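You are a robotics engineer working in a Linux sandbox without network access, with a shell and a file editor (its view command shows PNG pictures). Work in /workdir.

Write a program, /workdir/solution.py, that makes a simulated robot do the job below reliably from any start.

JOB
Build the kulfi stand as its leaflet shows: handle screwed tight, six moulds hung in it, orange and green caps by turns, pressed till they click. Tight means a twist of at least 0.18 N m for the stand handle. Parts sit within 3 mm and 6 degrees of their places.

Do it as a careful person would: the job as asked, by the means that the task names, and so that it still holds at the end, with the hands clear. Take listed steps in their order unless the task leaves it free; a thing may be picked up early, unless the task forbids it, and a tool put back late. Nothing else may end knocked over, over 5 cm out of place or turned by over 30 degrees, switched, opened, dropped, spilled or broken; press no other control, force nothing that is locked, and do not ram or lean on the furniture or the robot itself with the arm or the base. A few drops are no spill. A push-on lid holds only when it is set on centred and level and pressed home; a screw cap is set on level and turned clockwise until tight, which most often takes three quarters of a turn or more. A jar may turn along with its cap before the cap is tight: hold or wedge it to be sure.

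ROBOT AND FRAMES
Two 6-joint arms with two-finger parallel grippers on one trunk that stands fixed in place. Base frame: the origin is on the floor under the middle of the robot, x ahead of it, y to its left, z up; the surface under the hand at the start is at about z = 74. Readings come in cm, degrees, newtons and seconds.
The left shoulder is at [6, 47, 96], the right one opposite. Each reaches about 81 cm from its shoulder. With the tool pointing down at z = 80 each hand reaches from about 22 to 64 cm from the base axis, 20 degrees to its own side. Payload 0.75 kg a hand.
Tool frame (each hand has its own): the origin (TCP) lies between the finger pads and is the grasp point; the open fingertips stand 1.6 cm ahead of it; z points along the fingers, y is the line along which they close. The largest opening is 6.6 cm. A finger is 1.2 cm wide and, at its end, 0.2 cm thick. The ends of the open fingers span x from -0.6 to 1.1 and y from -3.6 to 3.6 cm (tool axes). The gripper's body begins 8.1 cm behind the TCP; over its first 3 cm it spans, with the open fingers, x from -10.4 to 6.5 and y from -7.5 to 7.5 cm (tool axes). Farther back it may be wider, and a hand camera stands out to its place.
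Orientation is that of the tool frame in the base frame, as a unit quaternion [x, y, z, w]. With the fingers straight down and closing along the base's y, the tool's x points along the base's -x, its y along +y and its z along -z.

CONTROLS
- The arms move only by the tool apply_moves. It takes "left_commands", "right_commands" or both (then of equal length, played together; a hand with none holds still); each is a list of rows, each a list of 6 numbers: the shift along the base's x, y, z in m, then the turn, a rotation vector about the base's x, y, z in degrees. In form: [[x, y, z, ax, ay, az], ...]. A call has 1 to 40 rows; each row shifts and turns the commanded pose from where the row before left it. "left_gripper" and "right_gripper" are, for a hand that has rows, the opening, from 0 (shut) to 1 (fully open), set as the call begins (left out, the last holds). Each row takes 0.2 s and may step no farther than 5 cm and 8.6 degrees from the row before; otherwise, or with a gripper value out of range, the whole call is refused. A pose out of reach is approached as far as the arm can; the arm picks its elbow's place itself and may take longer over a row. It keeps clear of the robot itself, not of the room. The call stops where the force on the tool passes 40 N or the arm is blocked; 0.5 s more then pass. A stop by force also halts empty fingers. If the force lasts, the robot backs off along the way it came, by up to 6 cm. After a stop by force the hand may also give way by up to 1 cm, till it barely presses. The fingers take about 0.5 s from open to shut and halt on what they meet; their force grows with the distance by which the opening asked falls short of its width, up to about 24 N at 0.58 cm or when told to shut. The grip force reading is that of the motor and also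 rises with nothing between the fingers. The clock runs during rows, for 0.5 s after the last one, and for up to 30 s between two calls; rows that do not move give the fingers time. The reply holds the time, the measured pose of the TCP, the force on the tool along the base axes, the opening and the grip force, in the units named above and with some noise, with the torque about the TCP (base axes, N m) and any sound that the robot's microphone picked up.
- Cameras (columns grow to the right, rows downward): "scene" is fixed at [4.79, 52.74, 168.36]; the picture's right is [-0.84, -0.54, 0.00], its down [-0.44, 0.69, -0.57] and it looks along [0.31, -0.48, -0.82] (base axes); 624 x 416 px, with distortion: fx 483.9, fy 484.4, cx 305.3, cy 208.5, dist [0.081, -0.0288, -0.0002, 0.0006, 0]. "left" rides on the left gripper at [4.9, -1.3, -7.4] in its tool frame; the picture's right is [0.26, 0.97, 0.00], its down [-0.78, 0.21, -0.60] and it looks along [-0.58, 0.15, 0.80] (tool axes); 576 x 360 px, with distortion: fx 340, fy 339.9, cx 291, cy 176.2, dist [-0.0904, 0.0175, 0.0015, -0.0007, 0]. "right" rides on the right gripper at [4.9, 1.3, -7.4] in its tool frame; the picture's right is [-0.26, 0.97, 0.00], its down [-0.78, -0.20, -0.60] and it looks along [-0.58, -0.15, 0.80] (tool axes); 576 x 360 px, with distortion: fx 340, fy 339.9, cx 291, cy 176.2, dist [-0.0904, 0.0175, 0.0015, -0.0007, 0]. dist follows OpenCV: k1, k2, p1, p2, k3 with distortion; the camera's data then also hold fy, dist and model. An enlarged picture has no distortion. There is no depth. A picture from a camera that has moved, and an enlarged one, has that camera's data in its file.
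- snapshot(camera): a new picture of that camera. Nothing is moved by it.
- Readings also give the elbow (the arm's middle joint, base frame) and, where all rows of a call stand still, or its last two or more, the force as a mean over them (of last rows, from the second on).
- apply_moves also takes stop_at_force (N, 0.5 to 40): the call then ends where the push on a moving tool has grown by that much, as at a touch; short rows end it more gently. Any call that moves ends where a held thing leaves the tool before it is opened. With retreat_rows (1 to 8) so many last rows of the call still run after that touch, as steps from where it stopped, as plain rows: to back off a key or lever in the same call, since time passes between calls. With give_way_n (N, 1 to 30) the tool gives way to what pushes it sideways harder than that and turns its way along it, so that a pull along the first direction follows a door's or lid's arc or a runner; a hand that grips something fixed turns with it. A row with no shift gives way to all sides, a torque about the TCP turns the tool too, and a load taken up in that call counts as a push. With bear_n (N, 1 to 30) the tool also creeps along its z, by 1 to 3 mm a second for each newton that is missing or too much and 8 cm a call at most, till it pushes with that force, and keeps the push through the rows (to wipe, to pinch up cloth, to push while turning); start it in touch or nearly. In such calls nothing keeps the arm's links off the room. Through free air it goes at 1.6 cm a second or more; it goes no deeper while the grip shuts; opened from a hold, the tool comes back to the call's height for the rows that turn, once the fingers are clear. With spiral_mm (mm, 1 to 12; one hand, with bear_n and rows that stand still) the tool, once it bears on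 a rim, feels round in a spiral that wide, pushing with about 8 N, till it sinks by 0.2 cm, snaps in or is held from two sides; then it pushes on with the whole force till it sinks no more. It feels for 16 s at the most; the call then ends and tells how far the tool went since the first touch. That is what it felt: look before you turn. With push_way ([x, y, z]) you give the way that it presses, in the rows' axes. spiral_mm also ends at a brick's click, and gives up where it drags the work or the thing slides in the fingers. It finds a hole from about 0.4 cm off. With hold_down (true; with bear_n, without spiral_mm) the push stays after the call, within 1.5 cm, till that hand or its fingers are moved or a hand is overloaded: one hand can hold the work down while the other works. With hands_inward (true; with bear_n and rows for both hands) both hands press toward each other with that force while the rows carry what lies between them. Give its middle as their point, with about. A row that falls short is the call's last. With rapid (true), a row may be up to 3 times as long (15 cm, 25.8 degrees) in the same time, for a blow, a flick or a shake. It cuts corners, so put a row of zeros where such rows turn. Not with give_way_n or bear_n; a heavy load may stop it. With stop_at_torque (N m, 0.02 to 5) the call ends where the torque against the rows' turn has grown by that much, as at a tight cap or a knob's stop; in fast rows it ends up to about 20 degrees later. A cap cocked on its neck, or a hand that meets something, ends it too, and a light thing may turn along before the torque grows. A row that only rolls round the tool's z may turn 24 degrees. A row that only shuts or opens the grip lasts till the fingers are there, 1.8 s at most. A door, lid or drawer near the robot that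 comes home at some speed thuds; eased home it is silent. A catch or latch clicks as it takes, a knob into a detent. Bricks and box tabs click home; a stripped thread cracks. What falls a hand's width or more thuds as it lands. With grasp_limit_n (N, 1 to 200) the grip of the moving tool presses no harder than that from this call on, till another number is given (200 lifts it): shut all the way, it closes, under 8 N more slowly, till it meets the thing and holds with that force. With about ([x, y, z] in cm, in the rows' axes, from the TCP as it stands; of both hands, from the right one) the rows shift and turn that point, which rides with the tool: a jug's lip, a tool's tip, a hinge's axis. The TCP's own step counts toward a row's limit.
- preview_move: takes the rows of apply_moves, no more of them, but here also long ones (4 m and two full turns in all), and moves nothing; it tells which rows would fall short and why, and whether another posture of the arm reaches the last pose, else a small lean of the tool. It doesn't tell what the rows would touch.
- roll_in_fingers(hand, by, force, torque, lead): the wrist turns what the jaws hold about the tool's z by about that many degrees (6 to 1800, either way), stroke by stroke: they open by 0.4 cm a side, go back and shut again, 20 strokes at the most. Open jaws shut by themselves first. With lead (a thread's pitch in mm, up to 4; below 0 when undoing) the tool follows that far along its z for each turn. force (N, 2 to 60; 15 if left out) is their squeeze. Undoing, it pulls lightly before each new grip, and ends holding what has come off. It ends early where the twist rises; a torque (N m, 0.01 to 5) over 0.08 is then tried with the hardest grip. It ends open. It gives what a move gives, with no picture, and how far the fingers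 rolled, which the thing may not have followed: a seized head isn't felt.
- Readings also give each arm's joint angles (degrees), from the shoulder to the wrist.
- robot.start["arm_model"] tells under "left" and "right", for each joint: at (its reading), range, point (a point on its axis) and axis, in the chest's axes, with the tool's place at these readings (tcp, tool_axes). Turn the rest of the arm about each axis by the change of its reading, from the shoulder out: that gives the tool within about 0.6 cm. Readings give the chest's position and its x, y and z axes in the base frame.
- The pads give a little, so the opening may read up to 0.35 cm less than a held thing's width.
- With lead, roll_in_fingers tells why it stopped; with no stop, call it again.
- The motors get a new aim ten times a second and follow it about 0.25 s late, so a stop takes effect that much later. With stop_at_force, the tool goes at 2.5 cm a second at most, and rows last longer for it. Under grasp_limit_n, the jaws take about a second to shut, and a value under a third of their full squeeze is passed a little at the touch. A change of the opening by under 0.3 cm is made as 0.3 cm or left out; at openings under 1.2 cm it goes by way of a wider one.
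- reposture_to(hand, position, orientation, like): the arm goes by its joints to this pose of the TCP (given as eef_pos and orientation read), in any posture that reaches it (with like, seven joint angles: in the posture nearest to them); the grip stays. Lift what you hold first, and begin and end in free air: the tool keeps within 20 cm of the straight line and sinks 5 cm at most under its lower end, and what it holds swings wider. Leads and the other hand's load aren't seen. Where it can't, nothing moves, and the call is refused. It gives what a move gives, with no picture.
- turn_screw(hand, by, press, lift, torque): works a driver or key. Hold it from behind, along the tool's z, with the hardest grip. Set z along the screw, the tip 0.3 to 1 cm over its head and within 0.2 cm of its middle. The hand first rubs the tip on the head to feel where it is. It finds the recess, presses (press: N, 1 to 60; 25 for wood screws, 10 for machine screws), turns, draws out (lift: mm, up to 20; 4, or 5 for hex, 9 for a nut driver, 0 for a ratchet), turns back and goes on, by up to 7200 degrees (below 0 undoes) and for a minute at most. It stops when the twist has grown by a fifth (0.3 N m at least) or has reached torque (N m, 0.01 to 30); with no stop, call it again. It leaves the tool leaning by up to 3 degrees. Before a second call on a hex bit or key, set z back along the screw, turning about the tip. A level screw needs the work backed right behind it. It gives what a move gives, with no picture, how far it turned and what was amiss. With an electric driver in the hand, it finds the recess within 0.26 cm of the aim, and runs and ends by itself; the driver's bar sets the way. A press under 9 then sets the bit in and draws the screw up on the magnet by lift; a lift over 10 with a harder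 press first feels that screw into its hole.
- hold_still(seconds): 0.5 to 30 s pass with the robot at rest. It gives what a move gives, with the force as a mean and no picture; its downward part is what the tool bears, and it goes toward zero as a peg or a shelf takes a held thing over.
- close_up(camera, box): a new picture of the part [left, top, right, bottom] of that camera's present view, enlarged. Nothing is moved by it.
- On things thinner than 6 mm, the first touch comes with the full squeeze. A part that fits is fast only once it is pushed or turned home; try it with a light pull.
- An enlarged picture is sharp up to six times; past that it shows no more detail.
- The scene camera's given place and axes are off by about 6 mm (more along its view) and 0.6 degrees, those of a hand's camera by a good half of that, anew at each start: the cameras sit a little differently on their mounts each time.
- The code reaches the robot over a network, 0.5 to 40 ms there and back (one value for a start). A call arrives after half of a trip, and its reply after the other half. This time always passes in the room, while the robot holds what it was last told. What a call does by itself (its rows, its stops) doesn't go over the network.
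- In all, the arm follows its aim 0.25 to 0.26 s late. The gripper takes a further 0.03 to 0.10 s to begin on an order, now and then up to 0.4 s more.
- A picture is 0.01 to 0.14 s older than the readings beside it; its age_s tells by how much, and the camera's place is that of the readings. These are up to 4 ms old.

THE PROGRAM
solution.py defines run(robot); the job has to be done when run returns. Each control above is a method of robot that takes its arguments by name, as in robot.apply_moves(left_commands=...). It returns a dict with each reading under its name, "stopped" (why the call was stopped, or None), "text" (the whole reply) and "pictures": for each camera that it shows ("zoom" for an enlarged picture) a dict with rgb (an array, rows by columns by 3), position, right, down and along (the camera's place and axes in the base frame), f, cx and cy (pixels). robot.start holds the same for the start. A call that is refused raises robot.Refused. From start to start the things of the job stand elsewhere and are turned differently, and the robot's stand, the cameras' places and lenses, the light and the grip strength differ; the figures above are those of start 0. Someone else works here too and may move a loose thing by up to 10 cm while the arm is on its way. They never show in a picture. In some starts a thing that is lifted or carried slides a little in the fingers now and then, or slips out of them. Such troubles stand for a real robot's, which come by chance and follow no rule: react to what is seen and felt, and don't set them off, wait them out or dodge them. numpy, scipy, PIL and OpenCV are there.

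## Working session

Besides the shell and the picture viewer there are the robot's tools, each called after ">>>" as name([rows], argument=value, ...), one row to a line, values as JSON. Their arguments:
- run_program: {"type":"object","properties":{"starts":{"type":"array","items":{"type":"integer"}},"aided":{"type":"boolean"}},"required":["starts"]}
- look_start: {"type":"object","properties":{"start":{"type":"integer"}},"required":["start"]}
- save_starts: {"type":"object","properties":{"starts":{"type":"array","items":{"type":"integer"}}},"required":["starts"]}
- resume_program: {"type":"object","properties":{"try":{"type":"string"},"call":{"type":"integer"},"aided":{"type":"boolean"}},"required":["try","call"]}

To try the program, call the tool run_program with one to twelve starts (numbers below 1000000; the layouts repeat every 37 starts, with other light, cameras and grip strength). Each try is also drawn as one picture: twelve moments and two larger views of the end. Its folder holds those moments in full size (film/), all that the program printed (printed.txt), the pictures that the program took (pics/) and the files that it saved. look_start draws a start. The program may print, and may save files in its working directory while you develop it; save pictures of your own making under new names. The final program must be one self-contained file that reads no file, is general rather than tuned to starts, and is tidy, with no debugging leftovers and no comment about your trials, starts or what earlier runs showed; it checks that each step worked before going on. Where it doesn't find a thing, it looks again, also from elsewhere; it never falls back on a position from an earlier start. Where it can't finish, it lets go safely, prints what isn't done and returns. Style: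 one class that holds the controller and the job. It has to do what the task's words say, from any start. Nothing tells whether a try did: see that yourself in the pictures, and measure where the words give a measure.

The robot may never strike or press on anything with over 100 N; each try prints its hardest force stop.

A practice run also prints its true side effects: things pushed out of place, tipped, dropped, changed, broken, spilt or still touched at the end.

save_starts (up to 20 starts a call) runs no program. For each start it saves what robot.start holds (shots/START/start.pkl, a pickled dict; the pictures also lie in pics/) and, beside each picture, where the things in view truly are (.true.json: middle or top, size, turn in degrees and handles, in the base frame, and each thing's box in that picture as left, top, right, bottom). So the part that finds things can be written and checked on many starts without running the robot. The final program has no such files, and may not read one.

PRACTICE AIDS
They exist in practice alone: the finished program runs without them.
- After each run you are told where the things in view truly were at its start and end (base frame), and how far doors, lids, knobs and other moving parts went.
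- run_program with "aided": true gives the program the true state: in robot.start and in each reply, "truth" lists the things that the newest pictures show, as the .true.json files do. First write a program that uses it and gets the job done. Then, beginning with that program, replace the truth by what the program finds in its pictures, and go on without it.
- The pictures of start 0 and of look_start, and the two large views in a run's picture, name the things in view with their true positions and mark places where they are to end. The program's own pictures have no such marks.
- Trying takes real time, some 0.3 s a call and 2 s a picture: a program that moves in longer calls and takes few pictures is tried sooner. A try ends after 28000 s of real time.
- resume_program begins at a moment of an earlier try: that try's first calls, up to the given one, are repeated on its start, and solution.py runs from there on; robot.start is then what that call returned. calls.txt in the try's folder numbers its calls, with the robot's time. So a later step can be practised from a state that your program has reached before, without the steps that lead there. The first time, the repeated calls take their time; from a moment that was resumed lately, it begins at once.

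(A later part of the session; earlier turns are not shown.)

```bash
cd /workdir && cat src/55_world.py src/60_planning.py
```

```text
    # ------------------------------------------------------------ what is where

    def ground(self, points):
        """Height of the table or board under points."""
        return np.where(over_board(self.rack, points) | over_board(self.cap_board, points), BOARD_TOP, TABLE)

    def height_of(self, part):
        """How far a part is above the table or board."""
        skin = skin_of(part)
        return (skin[:, 2] - self.ground(skin)).min()

    def others(self, *but):
        """The parts that lie or stand somewhere, and the rack."""
        return [part for part in [self.rack, *self.parts]
                if part.place not in ('hand', 'lost') and not any(part is each for each in but)]

    def blockers(self, part, *but):
        """Bodies that may hide the part."""
        return self.leaflet + bodies_of(other for other in self.others(part, *but)
                                        if length((other.origin - part.origin)[:2]) < 30)

    def obstacles(self, *but):
        return np.concatenate([self.scenery] + [skin_of(part) for part in self.others(*but)])

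    def rate(self, guess, views, replaces=None, scale=1.0):
        """Fits a guess, and rates by outline and colour how sure it is that such a part is there."""
        blockers = self.blockers(guess, replaces)
        found = fit(guess, views, scale * loose_spread(guess), blockers)
        if found.kind in CAPS and 0.4 < found.support < 0.76 and middle_of(found)[2] < BOARD_TOP + 1.5:
            found = max([found] + [fit(each, views, 0.7 * loose_spread(each), blockers) for each in over_edge(found)],
                        key=lambda each: each.support)
        found.rating = (found.support * (0.4 + 0.6 * min(1, 1.4 * tint_of(found, views, blockers)))
                        * found.evidence / (found.evidence + 8) / SURE[found.kind])
        if self.overlaps(found, replaces) or not self.rests(found, replaces):
            found.rating = 0.0
        return found

    def rests(self, found, replaces):
        """Whether something bears a part where it is found."""
        skin = skin_of(found)
        lowest = skin[:, 2].min()
        if lowest < TABLE - 0.6 or (middle_of(found) - self.table_edge.origin) @ self.table_edge.frame[:, 0] < -0.5:
            return False
        return lowest < BOARD_TOP + 1.2 or self.nested(found) or any(
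            distance_to(body, skin).min() < 0.5 for body in bodies_of(self.others(replaces)))

    def holes(self):
        """The middles of the holes in which moulds may hang: the rack's, then the disc's once that is screwed down."""
        return np.concatenate([np.array([middle for middle, _ in each.shape.holes]) @ each.frame.T + each.origin
                               for each in [self.rack] + (self.fitted('disc') if self.tight else [])])

    def nests(self, kind):
        """The origins at which a kind of part may stand in a hole, on the rod or on a mould."""
        if kind == 'mould':
            return list(self.holes() - HANG * UP)
        if kind in CAPS:
            return [top_of(mould) - CAP_DEPTH * UP for mould in self.fitted('mould')]
        feet = self.fitted('foot') if kind in ROD_SEATS else []
        return [point_on(foot, ROD_SEATS[kind] + up) for foot in feet for up in (0, 1, 2)]

    def nested(self, part):
        return tilt_of(part) < 35 and any(length(nest + part.shape.height / 2 * UP - middle_of(part)) < 1.2
                                          for nest in self.nests(part.kind))

    def part_named(self, kind):
        return next(part for part in self.parts if part.kind == kind)

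    def fitted(self, *kinds):
        return [part for part in self.parts if part.kind in kinds and part.place == 'fitted']

    def unfitted(self, *kinds):
        return [part for part in self.parts if part.kind in kinds and part.place != 'fitted']

    def free_holes(self, *but):
        moulds = [point_on(part, HANG) for part in self.others(*but) if part.kind == 'mould']
        return [hole for hole in self.holes() if all(length(hole - mould) > 3 for mould in moulds)]

    def hole_spots(self, holes):
        way = np.outer([1, 3, 5, LIFTS['mould']], UP)
        return [thing('mould', hole - HANG * UP, np.eye(3), way=way) for hole in holes]

    def overlaps(self, found, replaces=None):
        """Whether a part would lie in the same space as a known one."""
        core = np.linspace(point_on(found, 0.7), point_on(found, found.shape.height - 0.7), 5)
        nested = self.nested(found)
        near = [other for other in self.others(replaces) if length(other.origin - found.origin) < 30
                and (other.shape.height == found.shape.height or not nested)]
        return any(distance_to(body, core).min() < 0.3 for body in bodies_of(near) + self.leaflet)

    def guesses(self, kinds, views, centres, poses=rest_poses, rise=0.0):
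        """Poses that match the views in the squares around the centres, best first.

        What known things explain is left out, unless the part is sought on top of them.
        """
        found, known = [], [body.corners for body in self.leaflet]
        known += patches_of([self.cap_board, *self.others()]) if self.parts and not rise else []
        for centre in centres:
            best = views_of(np.array([*centre[:2], TABLE + 2 + rise]), views, 6)
            guesses = search(kinds, centre, 8, best, 0.5, poses, rise, known) if best else []
            found += ranked([guess for guess in guesses if guess.kind != 'mould'
                             or abs(self.height_of(guess) - rise) < 0.6])[:80 * len(kinds)]
        return ranked(found)

    def candidates(self, kind, guesses, views, count, replaces=None):
        """The first guesses of a kind that don't clash with known parts, fitted; the best at each place, best first.

        Doubtful ones are fitted again from either side, since a highlight or a shadow may pass for an edge.
        """
        def rated(guess, aside=0.0, scale=1.0):
            guess = nudged(guess, np.r_[aside * resting_frame(guess.frame[:, 2])[:, 1], 0, 0, 0])
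            return self.rate(guess, views_of(middle_of(guess), views, 8), replaces, scale)

        tries = []
        for guess in guesses:
            if len(tries) < count and guess.kind == kind and not self.overlaps(guess, replaces) and not any(
                    length(middle_of(guess) - middle_of(found)) < 2 and found.rating > 1 for _, found in tries):
                tries.append((guess, rated(guess)))
        tries.sort(key=lambda pair: -pair[1].rating)
        again = [rated(*start) for guess, found in [pair for pair in tries if 0.35 < pair[1].rating < 1][:10]
                 for start in ((guess, -0.55, 0.6), (guess, 0.55, 0.6), (found, -0.8, 0.4), (found, 0.8, 0.4),
                               (found, 0, 2.2))]
        finds = sorted([found for _, found in tries] + again, key=lambda found: -found.rating)
        middles = np.array([middle_of(found) for found in finds])
        return [found for k, found in enumerate(finds) if (length(middles[:k] - middles[k]) > 2).all()]

    def table_tiles(self):
        front = self.table_edge.origin[0]
        return box(front + np.array([7, 23, 39]), self.rack.origin[1] + np.arange(22, -80, -16), (0,))

    def take_stock(self):
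        """Finds the parts in the survey pictures: first the plain ones, then doubtful ones, which get a close look.

        A find counts for less the farther it lies from the board on which its kind is laid out.
        """
        missing = dict(PARTS)
        boards = {kind: self.cap_board if kind in (*CAPS, 'disc') else self.rack for kind in PARTS}
        for least, radius, count in ((1, np.inf, 14), (0.5, 34, 36)):
            kinds = [kind for kind in PARTS if missing[kind]]
            tiles = [tile for tile in self.table_tiles()
                     if any(length((tile - boards[kind].origin)[:2]) < radius for kind in kinds)]
            guesses = self.guesses(kinds, self.views, tiles)
            for kind in kinds:
                finds = self.candidates(kind, guesses, self.views, count * (4 if kind == 'mould' else 1))
                finds.sort(key=lambda each: max(length(each.origin - boards[kind].origin), 30) / 80 - each.rating)
                for found in finds[:missing[kind] + 4]:
                    if missing[kind] and found.rating > least and not self.overlaps(found):
                        part = thing(kind, found.origin, found.frame, misses=0, place='loose')
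                        if found.rating <= 1:
                            self.confirm(part)
                        if part.place != 'lost':
                            self.parts.append(part)
                            missing[kind] -= 1
        self.parts += [thing(kind, boards[kind].origin - 3 * X, np.eye(3), misses=0, place='lost')
                       for kind, count in missing.items() for _ in range(count)]
        self.parts.sort(key=lambda part: list(PARTS).index(part.kind))

    # ------------------------------------------------------------ planning

    def surroundings(self, arm, *but):
        """Points that the arm has to keep clear of."""
        other = self.other(arm)
        load = [skin_of(self.load(other))] if other.held else []
        return np.concatenate([self.obstacles(*but), skin_of_bodies(self.arm_bodies(other)), *load])

    def room(self, bodies, origin, frame, points, raised=0.0):
        """How far bodies, given in a frame, stay from the points and the ground.

        Beside the mould board, where other things lie, the ground counts as raised. Elsewhere it may come closer.
        """
        extent = np.concatenate([body.corners for body in bodies])
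        corners = extent @ frame.T + origin
        local = (points[points[:, 2] > corners[:, 2].min() - 3] - origin) @ frame
        for axis, (low, high) in enumerate(zip(extent.min(0) - 3, extent.max(0) + 3)):
            local = local[(local[:, axis] > low) & (local[:, axis] < high)]
        beside = (corners - self.rack.origin) @ self.rack.frame[:, 1] > BOARD[1] + 4
        above = (corners[:, 2] - self.ground(corners) - raised * beside).min()
        return min(above + np.clip(1.5 * above, 0, 0.35), *(distance_to(body, local).min(initial=3) for body in bodies))

    def hand_room(self, arm, q, gap, points):
        """The least room that fingers, gripper and forearm have in a posture."""
        tcp, frame, elbow, wrist = self.links(arm, q)
        bodies = gripper(arm.side, round(gap * 10))
        forearm = frame_along(unit(wrist - elbow))
        return min(self.room(bodies[:2], tcp, frame, points), self.room(bodies[2:], tcp, frame, points, 4.5) - 0.3,
                   self.room([FOREARM_BODY], elbow, forearm, points[points[:, 2] > wrist[2] - 8]) - 0.5,
                   base_room(arm.side, q))

    def travel_room(self, arm, q, points):
        """The least room of the hand and what it holds; a load away from the table counts as having none."""
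        room = self.hand_room(arm, q, arm.gap, points)
        if arm.held is None:
            return room
        load = carried(arm.hold, *self.tool(arm, q))
        inside = min((middle_of(load) - self.table_edge.origin) @ self.table_edge.frame[:, 0],
                     (middle_of(load) - self.cap_board.origin) @ self.cap_board.frame[:, 1] + BOARD[1] + 3)
        return min(room, inside, self.room(load.shape.bodies, load.origin, load.frame, points, 4.5))

    def route(self, arm, goal, margin):
        """The shortest chain of joint postures to the goal that keeps a margin, or None."""
        points = self.surroundings(arm)
        ends = np.array([arm.q, goal])
        tcps, frames = self.tool(arm, ends)
        inward = unit((shoulder(arm.side) - tcps) * [1, 1, 0])
        vias = [self.joints_for(arm, tcps + up * UP + back * inward, frames)
                for up, back in product((3, 7, 12, 19), (0, 7))]
        vias += [self.joints_for(arm, tcps - back * frames[:, :, 2], frames) for back in (5, 12)]
        chance = np.random.default_rng(0)
        between = ends[0] + chance.random((40, 1)) * (ends[1] - ends[0])
        vias += [between + chance.normal([0, -15, -5, 0, 0, 0], [12, 12, 18, 20, 20, 20], (40, 6)), [HOME]]
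        nodes = np.array([*ends] + [q for q in np.concatenate(vias)
                                    if joint_room(q) > 0 and self.travel_room(arm, q, points) > margin])
        places = self.tool(arm, nodes)[0]
        cost = (length(places[:, None] - places) + 0.15 * length(nodes[:, None] - nodes) + 3
                + 0.4 * np.maximum(places[:, 2], places[:, None, 2]) - 0.4 * TABLE)
        end_rooms = np.array([self.travel_room(arm, q, points) for q in ends])

        @lru_cache(None)
        def is_free(i, j):
            for q in self.sweep(arm, nodes[i], nodes[j], 0.4):
                needed = min(margin, (end_rooms - 0.25 + 0.15 * length(self.tool(arm, q)[0] - tcps)).min())
                if self.travel_room(arm, q, points) < needed:
                    return False
            return True

        while True:
            before = dijkstra(cost, indices=1, return_predecessors=True)[1]
            if before[0] < 0:
                return None
            chain = [0]
            while chain[-1] != 1 and is_free(chain[-1], before[chain[-1]]):
                chain.append(before[chain[-1]])
            if chain[-1] == 1:
                return nodes[chain]
            cost[chain[-1], before[chain[-1]]] = cost[before[chain[-1]], chain[-1]] = 0

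    def way_out(self, part):
        """Shifts that take a part from where it lies up into free air, first sideways if it lies under something."""
        if self.nested(part):
            return np.outer(np.linspace(1, LIFTS.get(part.kind, 4), 4), UP)
        points = self.obstacles(part)
        start = min(0.3, self.room(part.shape.bodies, part.origin + 0.5 * UP, part.frame, points))
        best, best_room = None, -np.inf
        for distance, azimuth in [(0, 0), *product((1.5, 3, 5, 7), range(0, 360, 30))]:
            aside = [0.5 * UP + share * distance * heading(azimuth) for share in (0.33, 0.67, 1)]
            way = np.array(aside[:3 if distance else 0] + [aside[-1] + up * UP for up in (0.7, 2, 4)])
            room = min(self.room(part.shape.bodies, part.origin + shift, part.frame, points)
                       for shift in [*way, way[-1] + 2 * UP])
            if room > start - 0.15:
                return way
            if room > best_room:
                best, best_room = way, room
        return best

    def spots_of(self, part):
        """Where a part is, as spots to take it from; either end of a lying sleeve may be its top."""
        way = self.way_out(part)
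        poses = [(part.origin, part.frame if part.kind == 'disc' else resting_frame(part.frame[:, 2]))]
        if part.kind == 'sleeve':
            poses.append((top_of(part), resting_frame(-part.frame[:, 2])))
        return [thing(part.kind, *pose, way=way, misses=part.misses) for pose in poses]

    def visits(self, arm, hold, spots):
        """The ways to have a held thing at one of the spots that the joints allow, cheapest first.

        Each has the postures on the way in with open fingers, and those on the way out with the thing.
        """
        found = []
        for spot in spots:
            tcps, tools = tool_for(hold, spot.origin, spot.frame @ spin(2, np.arange(0, 360, 15.0)))
            places = np.concatenate([tcps[:, None] - BACK[:, None] * tools[:, None, :, 2], tcps[:, None] + spot.way], 1)
            qs = self.joints_for(arm, places, tools[:, None])
            spare = joint_room(qs).min(1)
            cost = (0.008 * angle_between(tools[:, :, 2], -UP) + 4 * tools[:, 2, 1] ** 2
                    + np.maximum(2 - spare / 7, 0) ** 2 + 0.001 * length(qs[:, 0] - HOME) + getattr(spot, 'cost', 0)
                    + getattr(spot, 'misses', 0) * self.chance.exponential(1.5, len(qs)))
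            found += [Record(arm=arm, hold=hold, spot=spot, cost=cost[k], tcp=tcps[k], frame=tools[k],
                             empty=qs[k, :len(BACK)], laden=qs[k, len(BACK):])
                      for k in np.flatnonzero((spare > 1) & (np.ptp(qs, axis=1).max(1) < 90))]
        return sorted(found, key=lambda visit: visit.cost)

    def is_stuck(self):
        """Whether it is time for tight and unusual grasps."""
        return self.failures > 1

    def best_visit(self, visits, points, limit=np.inf):
        """The visit that is cheapest once its tightness is counted, with the opening that suits it; or None."""
        best, least = None, LEAST_ROOM[self.is_stuck()]
        for visit in visits:
            if visit.cost >= limit:
                break
            arm, width = visit.arm, width_of(visit.hold)
            if base_room(arm.side, visit.empty[0] - joint_play(visit.empty[0], -getattr(visit.spot, 'push', 0))[0]) < 0:
                continue
            near = points[length(points - visit.tcp) < 45]
            for spare in (1.6, 1.1, 0.7):
                room = self.hand_room(arm, visit.empty[0], width + spare, near)
                for q in visit.empty[1:] if room > least else ():
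                    room = min(room, self.hand_room(arm, q, width + spare, near))
                for q in visit.laden if room > least else ():
                    room = min(room, self.hand_room(arm, q, width, near))
                cost = visit.cost + max(2.4 - 4 * room, 0) ** 2 + 0.3 * (1.6 - spare)
                if room > least and cost < limit:
                    best, limit = changed(visit, cost=cost, opening=width + spare), cost
                if room > spare / 2 - 0.35 or room < -0.85:
                    break
        return best

    def plan_placing(self, arm, goals):
        """The best way to put the held part at one of the goals, or a little above it if the fingers need that."""
        for rise in (0, 0.3, 0.6):
            spots = [changed(goal, origin=goal.origin + rise * UP) for goal in goals]
            visit = self.best_visit(self.visits(arm, arm.hold, spots), self.obstacles())
            if visit:
                return visit
        return None

    def plan_transfer(self, part, goals, limit, stops=()):
        """The first transfer in the cheapest chain that takes a part to a goal, by way of stops if need be; or None.

        The cost of a visit is worked out only when the chain that looks best so far has that visit in it.
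        """
        grasps = [(arm, hold, cost / 2) for arm in self.arms for hold, cost in holds_for(part.kind, self.is_stuck())]
        places, points, known = [self.spots_of(part), goals, *([stop] for stop in stops)], self.obstacles(part), {}
        fixed = np.add.outer([0, 0] + [DETOUR_COST / 2] * len(stops), [cost for _, _, cost in grasps])
        costs = fixed + np.c_[[0.2, 0.2] + [0.8] * len(stops)]
        while True:
            cost, chain = cheapest_chain(costs)
            if cost >= limit:
                return None
            link = next((link for link in [chain[0], *chain[::-1]] if link not in known), None)
            if link is None:
                return Record(part=part, take=known[chain[0]], put=known[chain[1]], cost=cost, direct=len(chain) == 2)
            known[link] = self.best_visit(self.visits(*grasps[link[1]][:2], places[link[0]]), points)
            costs[link] = fixed[link] + known[link].cost if known[link] else np.inf

    def free_sites(self, radius, points):
        """Level places on the table that are clear of the points within a radius, and how much more room each has."""
        edge = self.table_edge
        sites = box(np.arange(radius + 0.7, 42, 1.0), np.arange(-45, 46, 1.0), (0,)) @ edge.frame.T + edge.origin
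        rims = self.ground(sites[:, None] + (radius + 0.2) * heading(np.arange(0, 360, 15.0)))
        sites[:, 2] = rims[:, 0]
        sites = sites[(np.ptp(rims, axis=1) == 0) & ((sites - self.rack.origin) @ self.rack.frame[:, 1] < BOARD[1])
                      & ((sites - self.cap_board.origin) @ self.cap_board.frame[:, 1] > -BOARD[1])]
        spare = KDTree(points[:, :2]).query(sites[:, :2])[0] - radius
        return sites[spare > 0.4], spare[spare > 0.4]

    def parking_spots(self, part, area=()):
        """Spots away from an area where a part may be put down, to be taken anew with another grasp or hand.

        A cap is stood on its rim only to turn it over.
        """
        lying = part.kind in LYING_TILTS and (part.kind not in CAPS or tilt_of(part) > 100)
        radius = max(part.shape.height / 2 + 1 if lying else 0, part.shape.profile[:, 0].max() + 0.3)
        frames = [] if part.kind == 'mould' else [np.eye(3)]
        frames += list(spin(2, np.arange(0, 360, 45.0)) @ spin(1, LYING_TILTS[part.kind])) if lying else []
        sites, spare = self.free_sites(radius, np.array([*self.obstacles(part), *area]))
        left, right = (length((sites - shoulder(arm.side))[:, :2]) for arm in self.arms)
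        cost = 0.1 * np.maximum(3 - spare, 0) ** 2 + 0.2 * np.maximum(self.table_edge.origin[0] + 10 - sites[:, 0], 0)
        spots = self.hole_spots(hole for hole in self.free_holes(part)
                                if part.kind == 'mould' and all(length((hole - point)[:2]) > 2.5 for point in area))
        for reach in [np.maximum(left, right), left, right][:len(sites)] * (2 if lying else 5):
            best = (cost + 0.1 * np.maximum(reach - 45, 0) + 0.5 * np.maximum(reach - 60, 0)).argmin()
            for frame in frames:
                offset = part.shape.height / 2 * frame[:, 2] * [1, 1, 0] + (part.shape.skin @ frame[2]).min() * UP
                spots.append(thing(part.kind, sites[best] - offset, frame, way=np.outer([1, 4], UP)))
            cost = cost + 5 * (length(sites - sites[best]) < (8 if lying else 4))
        return spots

    def plan_move(self, parts, goals):
        """The cheapest transfer of one of the parts to a goal, or else to a spot from which it gets there; or None."""
        best, limit = None, MOST_COST[self.is_stuck()]
        for detours, part in product((False, True), parts):
            if detours and (limit < DETOUR_COST + 2 or (best and not best.direct)):
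                break
            best = self.plan_transfer(part, goals, limit, self.parking_spots(part) if detours else ()) or best
            limit = best.cost if best else limit
        return best

    def plan_clearing(self, parts, goals):
        """The move of a loose neighbour that is in the way of taking one of the parts, or None."""
        everything, square = self.parts, box(range(-9, 10, 3), range(-9, 10, 3), (0,))
        for part in parts:
            skin = KDTree(skin_of(part))
            near = sorted((other for other in self.others(part)[1:] if other.place != 'fitted' and other.kind != 'foot'
                           and length(middle_of(other) - middle_of(part)) < 22),
                          key=lambda other: skin.query(skin_of(other))[0].min())[:4]
            for count, other in enumerate(near, 1):
                self.parts = [each for each in everything if not any(each is gone for gone in near[:count])]
                helps = self.plan_move([part], goals)
                self.parts = everything
                if helps:
                    area = np.r_[middle_of(part) + square, middle_of(other) + square / 3]
                    return self.plan_transfer(other, self.parking_spots(other, area), MOST_COST[True])
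        return None

    def plan_nudge(self, part):
        """The best stroke of the fingertips that draws a lying part to where it has more room or is nearer, or None."""
        skin, points, rolls = skin_of(part), self.obstacles(part), 45 < tilt_of(part) < 135
        if middle_of(part)[2] > BOARD_TOP + 2.6 or not (rolls or part.kind in CAPS):
            return None
        around = KDTree(points[:, :2])

        def drawback(shift):
            moved = skin + shift
            reach = min(length((middle_of(part) + shift - shoulder(arm.side))[:2]) for arm in self.arms)
            blocked = (((self.ground(moved) > moved[:, 2] + 0.5) & (self.ground(moved) > self.ground(skin))).sum() > 3
                       or moved[:, 0].min() < min(self.table_edge.origin[0] + 4, skin[:, 0].min()))
            return max(reach - 56, 0) - min(around.query(moved[:, :2])[0].min(), 7) + 9 * blocked

        spots = []
        for (height, _, _), azimuth in product(GRIPS[part.kind] + LAST_GRIPS[part.kind][1:3] * int(rolls),
                                               range(0, 360, 90 if rolls else 30)):
            way, touch = heading(azimuth + bearing(part.frame[:, 2])), point_on(part, height)
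            touch[2] = skin[length((skin - touch)[:, :2]) < (0.9 if rolls else 2), 2].max()
            gain = drawback(0 * way) - drawback(2 * way)
            if gain > 0.3:
                spots.append(thing('fingertip', touch + (-0.7 if rolls else 1.3) * way, np.eye(3), cost=8 - 3 * gain,
                                   way=np.outer([1.5, 3], way), misses=part.misses))
        visits = [visit for arm in self.arms for hold in fingertip_holds() for visit in self.visits(arm, hold, spots)]
        return self.best_visit(sorted(visits, key=lambda visit: visit.cost), np.r_[points, skin - 0.8 * UP])

    def plan_pull(self, parts, goals):
        """A place nearer to the robot for the mould board, if that frees a part that lies behind the rack; or None."""
        rack, home = self.rack, self.rack.origin
        behind = [part for part in parts if (middle_of(part) - home) @ rack.frame[:, 0] > BOARD[0]]
        beside = [part for part in self.others() if not over_board(rack, middle_of(part))]
        rack.origin = place = rack.home - 11 * rack.frame[:, 0]
        helps = (length(place - home) > 2 and not any(over_board(rack, skin_of(part)).any() for part in beside)
                 and (any(self.plan_nudge(part) for part in behind) or self.plan_move(behind, goals)))
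        rack.origin = home
        return place if helps else None

    def viewpoints(self, arm, point, distances, leans, seen):
        """Free postures from which the arm's camera sees a point: near the present one, unlike the views seen."""
        grid = np.array(list(product(distances, range(0, 360, 15), leans, range(0, 360, 20))), float).T
        tcps, frames = aimed_camera(arm.side, point, *grid)
        qs, eyes = self.joints_for(arm, tcps, frames), tcps + frames @ lens_place(arm.side)
        cost = (0.004 * length(qs - arm.q) + 0.02 * grid[0] + np.maximum(1 - joint_room(qs) / 12, 0)
                + 0.15 * self.chance.random(len(qs)))
        for view in seen:
            cost += 4 * np.maximum(1 - angle_between(eyes - point, view.eye - point) / 70, 0)
        other = self.other(arm)
        bodies = bodies_of(part for part in self.others() if length(skin_of(part) - point).min() > 2.3)
        bodies += [PLATFORM, *self.leaflet, *(self.arm_bodies(other)[2:] if other.held else [])]
        points = self.surroundings(arm) if other.held else self.obstacles()
        probes = point + 1.2 * np.r_[np.zeros((1, 3)), heading(90.0 * np.arange(4)), [UP]]
        given = []
        for covered, k in product((1, 4, 6), [k for k in np.argsort(cost) if joint_room(qs[k]) > 3][:400]):
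            if (all(length(qs[k] - q) > 30 for q in given) and hidden(probes, eyes[k], bodies).sum() <= covered
                    and self.hand_room(arm, qs[k], FULL_GAP, points) > 2.3):
                given.append(qs[k])
                yield qs[k]
```

```bash
cd /workdir && cat src/40_finding.py; cat dev/ed.py; sed -n 1,200p dev/harness.py
```

```text
# ---------------------------------------------------------------- finding and measuring things

COLOURS = ('black', 'orange', 'green', 'steel')
DIRECTIONS = 8
SEEN = 1 << 16    # a map holds SEEN where the view is free, plus the strength of what it shows


def colour_shares(rgb):
    """How much pixels have each of the COLOURS, from 0 to 1."""
    red, green, blue = np.moveaxis(rgb.astype(np.float32) + 1, -1, 0)
    warmth = (red - blue) / red
    black = np.minimum((135 - rgb.max(-1).astype(np.float32)) / 35, (0.62 - warmth) / 0.12)
    orange = np.minimum(warmth - np.interp(red, [100, 170, 235, 255], [0.72, 0.62, 0.62, 0.55]),
                        red / green - np.interp(red, [100, 170], [1.6, 1.2])) / 0.08
    steel = np.minimum((0.5 - warmth) / 0.12, (red - 90) / 40)
    return np.clip([black, orange, (green / np.maximum(red, blue) - 1.05) / 0.15, steel], 0, 1)


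def shows_colour(part):
    """An upright mould only mirrors the table."""
    return part.shape.colour and (part.kind != 'mould' or tilt_of(part) > 45)


def patches_of(parts):
    """Sets of corners whose hulls cover the parts' bodies and outlines."""
    wires = [np.linspace(a, b, 4) @ part.frame.T + part.origin for part in parts for a, b in part.shape.wires]
    return [body.corners for body in bodies_of(parts)] + [wire[k:k + 2] for wire in wires for k in range(3)]


def unexplained(view, known):
    """1 where the picture shows neither the robot nor one of the known patches."""
    if not hasattr(view, 'free'):
        view.free = robot_mask(view)
    free = view.free.copy()
    for corners in known:
        depth = ((corners - view.eye) @ view.frame[:, 2]).min()
        if depth > 8:
            shape = cv2.convexHull(project(view, corners).astype(np.int32))
            cv2.fillConvexPoly(free, shape, 0)
            cv2.polylines(free, [shape], True, 0, int(0.4 * view.focal[0] / depth) + 2)
    return free


def ground_maps(view, known, low, size, cell, level, blur):
    """Edge strength by direction, and colours, of a picture laid onto a level plane."""
    xs, ys = (low[i] + cell * np.arange(size[i]) for i in range(2))
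    grid = np.stack([*np.meshgrid(xs, ys, indexing='ij'), np.full(size, level)], -1)
    pixels = project(view, grid)
    free = (in_picture(view, pixels) & (sample(unexplained(view, known), pixels) > 0)
            & ((grid - view.eye) @ view.frame[:, 2] > 3))
    footprint = cell * view.focal[0] / length(grid.mean((0, 1)) - view.eye)
    rgb = sample(cv2.GaussianBlur(view.rgb, (0, 0), max(0.6, 0.45 * footprint)), pixels)
    lab = cv2.cvtColor(rgb.astype(np.float32) / 255, cv2.COLOR_RGB2Lab)
    dx, dy = (cv2.Sobel(lab, -1, *order, scale=1 / 8) for order in ((0, 1), (1, 0)))
    xx, xy, yy = (dx * dx).sum(-1), (dx * dy).sum(-1), (dy * dy).sum(-1)
    layers = []
    for angle in np.arange(DIRECTIONS) * 2 * np.pi / DIRECTIONS:
        along = (xx + yy + (xx - yy) * np.cos(angle)) / 2 + xy * np.sin(angle)
        edge = np.maximum(xx + yy - 4 * along, 0).astype(np.float32)
        edge = edge / (edge + 2.0 ** 2)
        edge = cv2.GaussianBlur(edge, (0, 0), blur / cell)
        layers.append(0.5 + (edge - 0.8 * cv2.blur(edge, (int(2.5 / cell) | 1,) * 2)) / 2)
    layers += list(0.35 + 0.5 * colour_shares(rgb))
    return (np.array(layers) * 255 + SEEN).astype(np.int32) * free


def stands_out(part):
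    """Whether its colour tells a part from what it lies on; steel looks like the boards."""
    return shows_colour(part) and (part.shape.colour != 'steel' or skin_of(part)[:, 2].min() < BOARD_TOP - 0.2)


def ranked(guesses):
    """The best guess of each way to rest, then the second best of each, and so on."""
    counts = Counter()
    for guess in sorted(guesses, key=lambda each: -each.score):
        counts[guess.rest] += 1
        guess.rank = counts[guess.rest], -guess.score
    return sorted(guesses, key=lambda each: each.rank)


def search(kinds, centre, radius, views, step=0.5, poses=rest_poses, rise=0.0, known=()):
    """The best-matching poses of each kind within a square around the centre, best first."""
    cell, level = 0.4 * step, TABLE + 3 + rise
    offsets = np.arange(-radius, radius + step / 2, step)
    shapes = [SHAPES[kind] for kind in kinds]
    reach = radius + 7 + max(BOARD[0] if shape.wires else shape.profile[:, 0].max() for shape in shapes)
    low, count = np.asarray(centre[:2]) - reach, int(2 * reach / cell)
    trials = []
    for kind in kinds:
        for height, tilt, bearings in poses(kind):
            for angle, frame in zip(bearings, spin(2, np.array(bearings, float)) @ spin(1, tilt)):
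                origin = np.array([*centre[:2], height + rise]) - frame[:, 2] * SHAPES[kind].height / 2
                trials.append(thing(kind, origin, frame, rest=(kind, height, tilt), sector=angle // 60 * (tilt > 0)))
    strength, seen, asked = np.zeros((3, len(trials), len(offsets), len(offsets)), np.float32)
    for view in views:
        maps = ground_maps(view, known, low, (count, count), cell, level, 0.3 * step).ravel()
        for index, trial in enumerate(trials):
            points, tangents = outline(trial, view.eye, 1.5 if trial.shape.wires else 0.6)
            sight = points - view.eye
            flat = tangents - sight * (tangents[:, 2:] / sight[:, 2:])
            layer = np.round(bearing(flat) * DIRECTIONS / 180).astype(int) % DIRECTIONS
            if stands_out(trial):
                tinted = np.tile(trial.shape.tinted, (3, 1)) @ trial.frame.T + trial.origin
                sight = np.r_[sight, tinted - view.eye]
                layer = np.r_[layer, [DIRECTIONS + COLOURS.index(trial.shape.colour)] * len(tinted)]
            scale = (level - view.eye[2]) / np.minimum(sight[:, 2:], -1)
            i, j = (np.clip((view.eye[k] + scale * (sight[:, k:k + 1] + offsets) - low[k]) / cell + 0.5, 0,
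                            count - 1).astype(np.int32) for k in range(2))
            total = maps.take(((layer[:, None].astype(np.int32) * count + i) * count)[:, :, None] + j[:, None]).sum(0)
            strength[index] += total % SEEN / 127.5 - total // SEEN
            seen[index] += total // SEEN
            asked[index] += len(layer)
    score = strength / (seen + 0.3 * asked / len(views) + 0.1 * asked)
    found = []
    for _, group in groupby(range(len(trials)), lambda index: (trials[index].rest, trials[index].sector)):
        group = list(group)
        best = score[group].max(0)
        for i, j in np.argwhere(best == ndimage.maximum_filter(best, int(2.5 / step) | 1)):
            trial = trials[group[score[group, i, j].argmax()]]
            found.append(thing(trial.kind, trial.origin + [offsets[i], offsets[j], 0], trial.frame, rest=trial.rest,
                               score=best[i, j]))
    return ranked(found)


def edge_profiles(part, riders, view, blockers, reach):
    """Across each visible edge of the part, the picture's contrast every half pixel, and how the edge moves there.

    The slopes are pixels per cm of shift and per degree of turn about the part's middle.
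    """
    scale = view.focal[0] / length(middle_of(part) - view.eye)
    size = max(part.shape.height, np.ptp(fixed_edges(part.kind, 1.0)[0][:, 0]))
    group = [part] + [carried(rider, part.origin, part.frame) for rider in riders]
    points, tangents = joint_outline(group, view.eye, round(float(np.clip(5 / scale, size / 45, 1.0)), 1))
    pixels = project(view, points)
    keep = in_picture(view, pixels, 5) & ((points - view.eye) @ view.frame[:, 2] > 2)
    keep[keep] = ~hidden(points[keep], view.eye, view.robot, 0.08)
    keep[keep] = ~hidden(points[keep], view.eye, blockers, -0.03)
    if keep.sum() < 3:
        return None
    points, tangents, pixels = points[keep], tangents[keep], pixels[keep]
    along = unit(project(view, points + 0.01 * tangents) - pixels)
    across = along[:, ::-1] * [-1, 1]
    span = int(2 * (reach * scale + 4))
    line = pixels[:, None] + np.arange(-span - 1, span + 2)[:, None] / 2 * across[:, None]
    if not hasattr(view, 'lab'):
        view.lab = lab_of(view)
    strips = [sample(view.lab, line + shift * along[:, None]) for shift in (-1.5, 0, 1.5)]
    colours = sum(strips) / 3
    contrast = length(colours[:, 2:] - colours[:, :-2])
    slant = length(strips[2] - strips[0])[:, 1:-1] / 3
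    shifts = np.stack([((project(view, points + 0.01 * axis) - pixels) * across).sum(1) / 0.01
                       for axis in np.eye(3)], 1)
    return Record(contrast=contrast, clean=np.maximum(contrast - 1.5 * slant, 0), span=span, scale=scale,
                  slopes=np.c_[shifts, np.cross(points - middle_of(part), shifts) * np.pi / 180], across=across)


def nearest_edges(profile, width):
    """For each profile, the offset in pixels of the edge that fits best within about the width, and its weight."""
    contrast, offsets = profile.contrast, np.arange(1 - profile.span, profile.span) / 2
    peak = (contrast[:, 1:-1] >= contrast[:, 2:]) & (contrast[:, 1:-1] > contrast[:, :-2])
    merit = peak * np.sqrt(profile.clean[:, 1:-1]) * np.exp(-0.5 * (offsets / width) ** 2)
    row, best = np.arange(len(merit)), merit.argmax(1)
    a, b, c = (contrast[row, best + k] for k in range(3))
    offset = offsets[best] + 0.25 * np.clip((a - c) / np.minimum(a - 2 * b + c, -1e-6), -1, 1)
    return offset, np.clip((profile.clean[row, best + 1] - 0.7) / 1.5, 0, 1) * (merit.max(1) > 0)


def nudged(part, change):
    """The part shifted by change[:3] and turned about its middle by change[3:]."""
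    rotation, middle = turn(change[3:]), middle_of(part)
    return thing(part.kind, middle + change[:3] + rotation @ (part.origin - middle), rotation @ part.frame)


def fit(guess, views, spread, blockers=(), riders=()):
    """The pose near the guess whose outline, with that of the riders given in its frame, matches the views best.

    The columns of spread are the guess's independent uncertainties (shift, turn). The result's support is the
    share of its visible outline that lies on an edge, and its evidence that outline's count of points.
    """
    part, moved = nudged(guess, np.zeros(6)), np.zeros(spread.shape[1])
    extent = length(fixed_edges(part.kind, 1.0)[0] - UP * part.shape.height / 2).max()
    wander = max(length(spread[:3].T).max(), np.radians(length(spread[3:].T).max()) * extent / 2)
    chance = np.random.default_rng(0)
    for stage in (1, 0.5, 0, 0, 0):
        profiles = [p for view in views if (p := edge_profiles(part, riders, view, blockers, 3 * wander * stage + 0.1))]
        if not profiles:
            return thing(part.kind, guess.origin, guess.frame, support=0.0, evidence=0)
        slopes = np.concatenate([p.slopes for p in profiles]) @ spread
        if stage:
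            moved = moved + best_change(profiles, slopes, moved, stage, wander, chance)
        else:
            change, matched = refined_change(profiles, slopes, moved)
            moved = moved + change
        part = nudged(guess, spread @ moved)
    return thing(part.kind, part.origin, part.frame, support=matched.mean(), evidence=len(matched))


def best_change(profiles, slopes, moved, stage, wander, chance):
    """A coarse fit: tries ever closer sets of pose changes against the blurred edge profiles."""
    best = np.zeros((1, len(moved)))
    spans = np.concatenate([np.full(len(p.clean), p.span) for p in profiles])
    starts = np.cumsum(2 * spans + 1) - spans - 1
    for width in stage * np.array([1.2, 0.7, 0.4, 0.2, 0.1]):
        table = []
        for p in profiles:
            edge = p.clean ** 2 / (p.clean ** 2 + 1.5 ** 2) * (0.6 + 0.4 * p.clean / (p.clean + 6))
            edge = edge * (p.contrast >= 0.9 * ndimage.maximum_filter1d(p.contrast, 5, axis=1))
            sigma = max(1.5, 0.4 * width * wander * p.scale)
            table.append(ndimage.gaussian_filter1d(edge, sigma, axis=1).ravel() * sigma ** 0.7)
        tries = np.r_[best, (best[:, None] + width * chance.normal(size=(len(best), 600 // len(best), len(moved))))
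                      .reshape(-1, len(moved))]
        cells = np.clip(np.rint(2 * tries @ slopes.T).astype(int), -spans, spans) + starts
        merit = np.concatenate(table)[cells].mean(1) * (1 - 0.008 * ((tries + moved) ** 2).sum(1))
        best = tries[np.argsort(-merit)[:10]]
    return best[0]


def refined_change(profiles, slopes, moved):
    """A least-squares step to the nearest edges, and how well each point matches; each picture may be a little off."""
    offsets, weights = joined([nearest_edges(p, max(1.5, 0.06 * p.scale)) for p in profiles])
    tolerance = np.concatenate([np.full(len(p.clean), max(0.7, 0.03 * p.scale)) for p in profiles])
    slack = np.zeros((len(slopes), 2 * len(profiles)))
    first = 0
    for k, p in enumerate(profiles):
        slack[first:first + len(p.across), 2 * k:2 * k + 2] = p.across * max(0.25, 0.03 * p.scale)
        first += len(p.across)
    slopes = np.c_[slopes, slack]
    change, prior = np.zeros(slopes.shape[1]), np.r_[moved, np.zeros(slack.shape[1])]
    for _ in range(5):
        miss = (offsets - slopes @ change) / tolerance
        weight = 0.5 * weights / (1 + miss ** 2) / tolerance ** 2
        change = np.linalg.solve(slopes.T @ (slopes * weight[:, None]) + np.eye(len(change)),
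                                 slopes.T @ (weight * offsets) - prior)
    return change[:len(moved)], weights * np.exp(-0.25 * miss ** 2)


def loose_spread(part, shift=0.35):
    """Uncertainty of a thing found at rest."""
    lean = 6.5 if part.kind in CAPS or tilt_of(part) > 10 else 0.1 if part.shape.wires else 1
    yaw = 1 if part.shape.wires else 2.5 if part.kind == 'disc' else 0.01
    return block_diag(np.diag([shift, shift, 0.4]), resting_frame(part.frame[:, 2]) * [lean, lean, yaw])


def tint_of(part, views, blockers=()):
    """How well the part has its kind's colour in the views, from 0 to 1."""
    if not shows_colour(part):
        return 1.0
    points, shares = part.shape.tinted @ part.frame.T + part.origin, []
    for view in views:
        pixels = project(view, points)
        seen = in_picture(view, pixels) & ~hidden(points + unit(view.eye - points), view.eye, [*view.robot, *blockers])
        shares += list(colour_shares(sample(view.rgb, pixels[None])[0])[COLOURS.index(part.shape.colour)][seen])
    return float(np.mean(shares)) if shares else 0.0


def in_cloth(points, views):
    """Which points show as blue checked cloth in nearly all views that look down on them."""
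    blue, seen = np.zeros((2, len(points)))
    for view in views:
        red, _, cool = np.moveaxis(cv2.GaussianBlur(view.rgb, (0, 0), 0.8) + 1.0, -1, 0)
        cloth = cv2.morphologyEx(np.uint8((cool > 0.97 * red) & (red < 150)), cv2.MORPH_CLOSE, np.ones((11, 11)))
        pixels = project(view, points)
        free = (in_picture(view, pixels) & (sample(unexplained(view, ()), pixels[None])[0] > 0)
                & (unit(view.eye - points)[:, 2] > 0.7))
        seen += free
        blue += free * sample(cv2.dilate(cloth, np.ones((5, 5))), pixels[None])[0]
    return (seen > 1) & (blue > 0.8 * seen)


def views_of(point, views, count):
    """The views that show a place best, as far as they do at all."""
    probes = point + np.r_[[np.zeros(3)], 5 * heading(60.0 * np.arange(6))]
    merits = [(in_picture(view, project(view, probes)) & ((probes - view.eye) @ view.frame[:, 2] > 3)
               & ~hidden(probes, view.eye, view.robot)).mean() * unit(view.eye - point)[2]
              / np.sqrt(length(view.eye - point)) for view in views]
    return [views[index] for index in np.argsort(merits)[::-1][:count] if merits[index] > 0]


def sub(f,a,b,n=1):
    f='/workdir/'+f; s=open(f).read(); assert a in s,(f,a); open(f,'w').write(s.replace(a,b) if n==0 else s.replace(a,b,n))
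def method(f,name,new):
    """replace a method (or module function) by name"""
    import re
    f='/workdir/'+f; s=open(f).read()
    m=re.search(r'^( *)def %s\(.*?(?=^\n*(?:\1(?:def |@|# -----)|[^ \n])|\Z)'%name,s,re.S|re.M); assert m,name
    end=m.end(); body=s[m.start():end].rstrip('\n')+'\n'
    open(f,'w').write(s[:m.start()]+new.strip('\n')+'\n'*bool(new.strip())+s[m.start()+len(body)+(0 if new.strip() else 1):])
import pickle,time,traceback,os,glob,sys
np.set_printoptions(precision=2,suppress=True,linewidth=200)
def slim(v): return Record(**{k:(cv2.imencode('.png',x)[1] if k=='rgb' and x.ndim==3 else x) for k,x in vars(v).items() if k not in('lab','features','maps','free')})
def jpg(v):
    if not hasattr(v,'jpg'): v.rgb=cv2.imencode('.jpg',cv2.imdecode(v.rgb,1),[cv2.IMWRITE_JPEG_QUALITY,93,cv2.IMWRITE_JPEG_SAMPLING_FACTOR,cv2.IMWRITE_JPEG_SAMPLING_FACTOR_444])[1]; v.jpg=1
    return v
def fat(v): v.rgb=cv2.imdecode(v.rgb,cv2.IMREAD_COLOR); return v
class Packer(pickle.Pickler):
    def persistent_id(s,o):
        for k,v in SHAPES.items():
            if o is v: return k
class Unpacker(pickle.Unpickler):
    def persistent_load(s,k): return SHAPES[k]
def brief(x):
    if isinstance(x,Record):
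        if hasattr(x,'take'): return 'plan(%.2f %s -> %s)'%(x.cost,brief(x.take),brief(x.put))
        if hasattr(x,'laden'): return 'visit(%s lean%.0f tilt%.0f az%.0f c%.2f o%.1f)'%(x.arm.name,angle_between(x.hold.frame[:,2],-UP)*np.sign(x.hold.frame[0,2]),angle_between(x.frame[:,2],-UP),bearing(x.frame[:,0]),x.cost,x.opening)
        if hasattr(x,'side') and hasattr(x,'aim'): return x.name
        if hasattr(x,'rgb'): return 'pic%d'%getattr(x,'n',0)
        if hasattr(x,'kind'): return '%s%s t%.1f'%(x.kind,middle_of(x),tilt_of(x))+''.join(' %s%.2f'%(k[0],getattr(x,k)) for k in('support','rating','doubt') if hasattr(x,k))
    if isinstance(x,(list,tuple)): return '['+', '.join(map(brief,x[:2]))+(' ..%d'%len(x) if len(x)>2 else '')+']'
    if isinstance(x,np.ndarray): return str(x) if x.size<=6 else '*'
    return '%.2f'%x if isinstance(x,float) else str(x)
class Dev(KulfiBuilder):
    failures=0; searches_left=36; limit=2400; rates=[]
    def __init__(s,robot):
        s.calls=[]; s.shots=[]; s.t0=time.time(); s.n=0; s.now=robot.start['time_s']; s.depth=0; s.quiet=0; s.latest=[]
        super().__init__(robot)
    def call(s,control,**kw):
        r=super().call(control,**kw); s.n+=1; s.now=r.get('time_s',s.now)
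        s.calls.append(dict(n=s.n,control=control,kw={k:v for k,v in kw.items() if 'commands' not in k},reply={k:v for k,v in r.items() if k not in('pictures','truth')},aims=[a.aim.copy() for a in s.arms],qs=[a.q.copy() for a in s.arms]))
        if r.get('truth') and r.get('pictures'): s.latest=r['truth']
        if control=='preview_move':
            if 'fall short' in r['text']: s.say('PREVIEW',r['text'][:200])
            return r
        if 'out of reach' in r['text']: s.say('SHORT',[l for l in r['text'].split('\n') if 'out of reach' in l][0])
        if r.get('stopped'): s.say('STOPPED',control,r['stopped'])
        if control=='reposture_to' and s.n>10: s.say('resync',kw['hand'])
        if s.n>s.limit or time.process_time()>1100: raise RuntimeError('too many calls or cpu')
        ex=[l for l in r['text'].split('\n') if l.strip() and l.split(':')[0] not in r and control not in('snapshot','close_up') and 'allow' not in l and not l.startswith('Moved')]
        if ex: s.say('TEXT',control,ex)
        if r.get('heard'): s.say('HEARD',r['heard'])
        return r
    def say(s,*a): print('[%d %.0fs]'%(s.n,s.now)+' '*s.depth,*[brief(x) for x in a],flush=True)
    def tru(s,p):
        T=[t for t in s.latest if 'centre' in t and p.kind in t['name']]
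        return min(T,key=lambda t:length(middle_of(p)-t['centre'])) if T else dict(centre=[np.nan]*3,tilt=np.nan,yaw=np.nan)
    def off(s,p): t=s.tru(p); return 'off%s tilt%s'%(middle_of(p)-t['centre'],t['tilt'])
    def picture(s,arm,zoom=None):
        v=super().picture(arm,zoom); v.n=s.n; v.truth=s.latest
        w=slim(v); w.model=[(p.kind,p.origin.copy(),p.frame.copy(),p.place) for p in s.parts]+[(a.held.kind,*[getattr(carried(a.hold,*s.tool(a)),k) for k in('origin','frame')],'held') for a in s.arms if a.held]
        s.shots.append(w); return v
    def rate(s,guess,views,replaces=None,scale=1):
        f=KulfiBuilder.rate(s,guess,views,replaces,scale); T=[t for v in views for t in getattr(v,'truth',[]) if 'centre' in t and f.kind in t['name']]
        e=min([middle_of(f)-t['centre'] for t in T],key=length,default=np.full(3,99.))
        if f.rating>.3: s.rates.append((s.n,f.kind,tilt_of(f),f.support,f.rating,f.evidence,len(views),sys._getframe(1).f_code.co_name,e,None,0))
        if not s.quiet: s.say('rate',f,'n%d'%f.evidence,e)
        return f
    def checkpoint(s,name):
        state={k:v for k,v in vars(s).items() if k not in('robot','calls','shots','views','reply','t0','lenses')}
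        state['lenses']={k:slim(v) for k,v in s.lenses.items()}
        if not os.path.exists('views.pkl'): pickle.dump([slim(v) for v in s.views],open('views.pkl','wb'))
        Packer(open('ck_%d_%s.pkl'%(s.n,name),'wb')).dump(state); s.say('CHECKPOINT',name)
    def restore(s):
        if s.now<5: return None
        best=[]
        for f in glob.glob('/workdir/runs/*/ck_*.pkl'):
            if os.path.dirname(f)==os.getcwd(): continue
            try: st=Unpacker(open(f,'rb')).load()
            except Exception: continue
            best.append((abs(st['now']-s.now)+sum(abs(a.q-b.q).sum() for a,b in zip(st['arms'],s.arms))-1e-9*os.path.getmtime(f),f))
        f=min(best)[1]; vars(s).update(Unpacker(open(f,'rb')).load()); s.views=[fat(v) for v in pickle.load(open(os.path.dirname(f)+'/views.pkl','rb'))]
        for v in s.lenses.values(): fat(v)
        vars(s.rack).setdefault('home',s.rack.origin.copy()); s.rack.place='fixed'
        s.note(s.robot.start); s.depth=0; s.say('RESTORED',f); return f.split('_')[-1][:-4]
    def save(s):
        pickle.dump(dict(rates=s.rates,calls=s.calls,shots=[jpg(v) for v in s.shots],errors=[a.errors for a in s.arms],scenery=s.scenery,start={k:v for k,v in s.robot.start.items() if k!='pictures'}),open('log.pkl','wb'))
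def traced(name,enter=False):
    def method(s,*a,**kw):
        if enter and not s.quiet: s.say('>',name,*a)
        s.depth+=enter; s.quiet+=name in QUIET
        try: r=getattr(KulfiBuilder,name)(s,*a,**kw)
        finally: s.depth-=enter; s.quiet-=name in QUIET
        if not s.quiet and not(name in FAILS and r) and not(name=='candidates' and a[3]==1): s.say(name,*([] if enter or name in BARE else a),'=',r,*([s.off(r)] if isinstance(r,Record) and hasattr(r,'support') and hasattr(r,'kind') else []))
        return r
    if hasattr(KulfiBuilder,name): setattr(Dev,name,method)
QUIET=('take_stock','candidates','plan_move','plan_clearing'); FAILS=('suits','travel','glide','settle_at','still_holds'); BARE=('plan_clearing','plan_move','measure_stand','sight','rate','measure_hold','plan_transfer','lift','bring','choose_site','plan_slide','candidates','search_for','look_at','confirm','slip_over','check_seat','grip','press_home','press_from_above','sinks_over','suits')
for n in ('search_stand','measure_hold','plan_transfer','lift','bring','sight','confirm','look_at','release','measure_stand','slip_over','search_for','tighten','grip','check_seat','plan_nudge','plan_pull','plan_slide','choose_site','press_home','press_from_above','sinks_over','inspect')+FAILS+QUIET: traced(n)
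for n in ('take','fetch','set_down','put','nudge','slide_rack','put_aside','place_foot','thread','screw_handle','hang_mould','cap_mould'): traced(n,True)
def run(robot):
    d=Dev(robot)
    try: experiment(d)
    except Exception: print("\n".join(traceback.format_exc().split("\n")[-14:]))
    d.say('real %.0f s, cpu %.0f s, %d MB'%(time.time()-d.t0,time.process_time(),__import__('resource').getrusage(0).ru_maxrss/1024)); d.save(); print('\n'*3000)
_fit=fit
def fit(*a,**kw):
    f=_fit(*a,**kw)
    if sys._getframe(1).f_code.co_name=='measure_stand' and f.kind!='mould': print('      stand fit s%.2f n%d views%d'%(f.support,f.evidence,len(a[1])))
    return f
```

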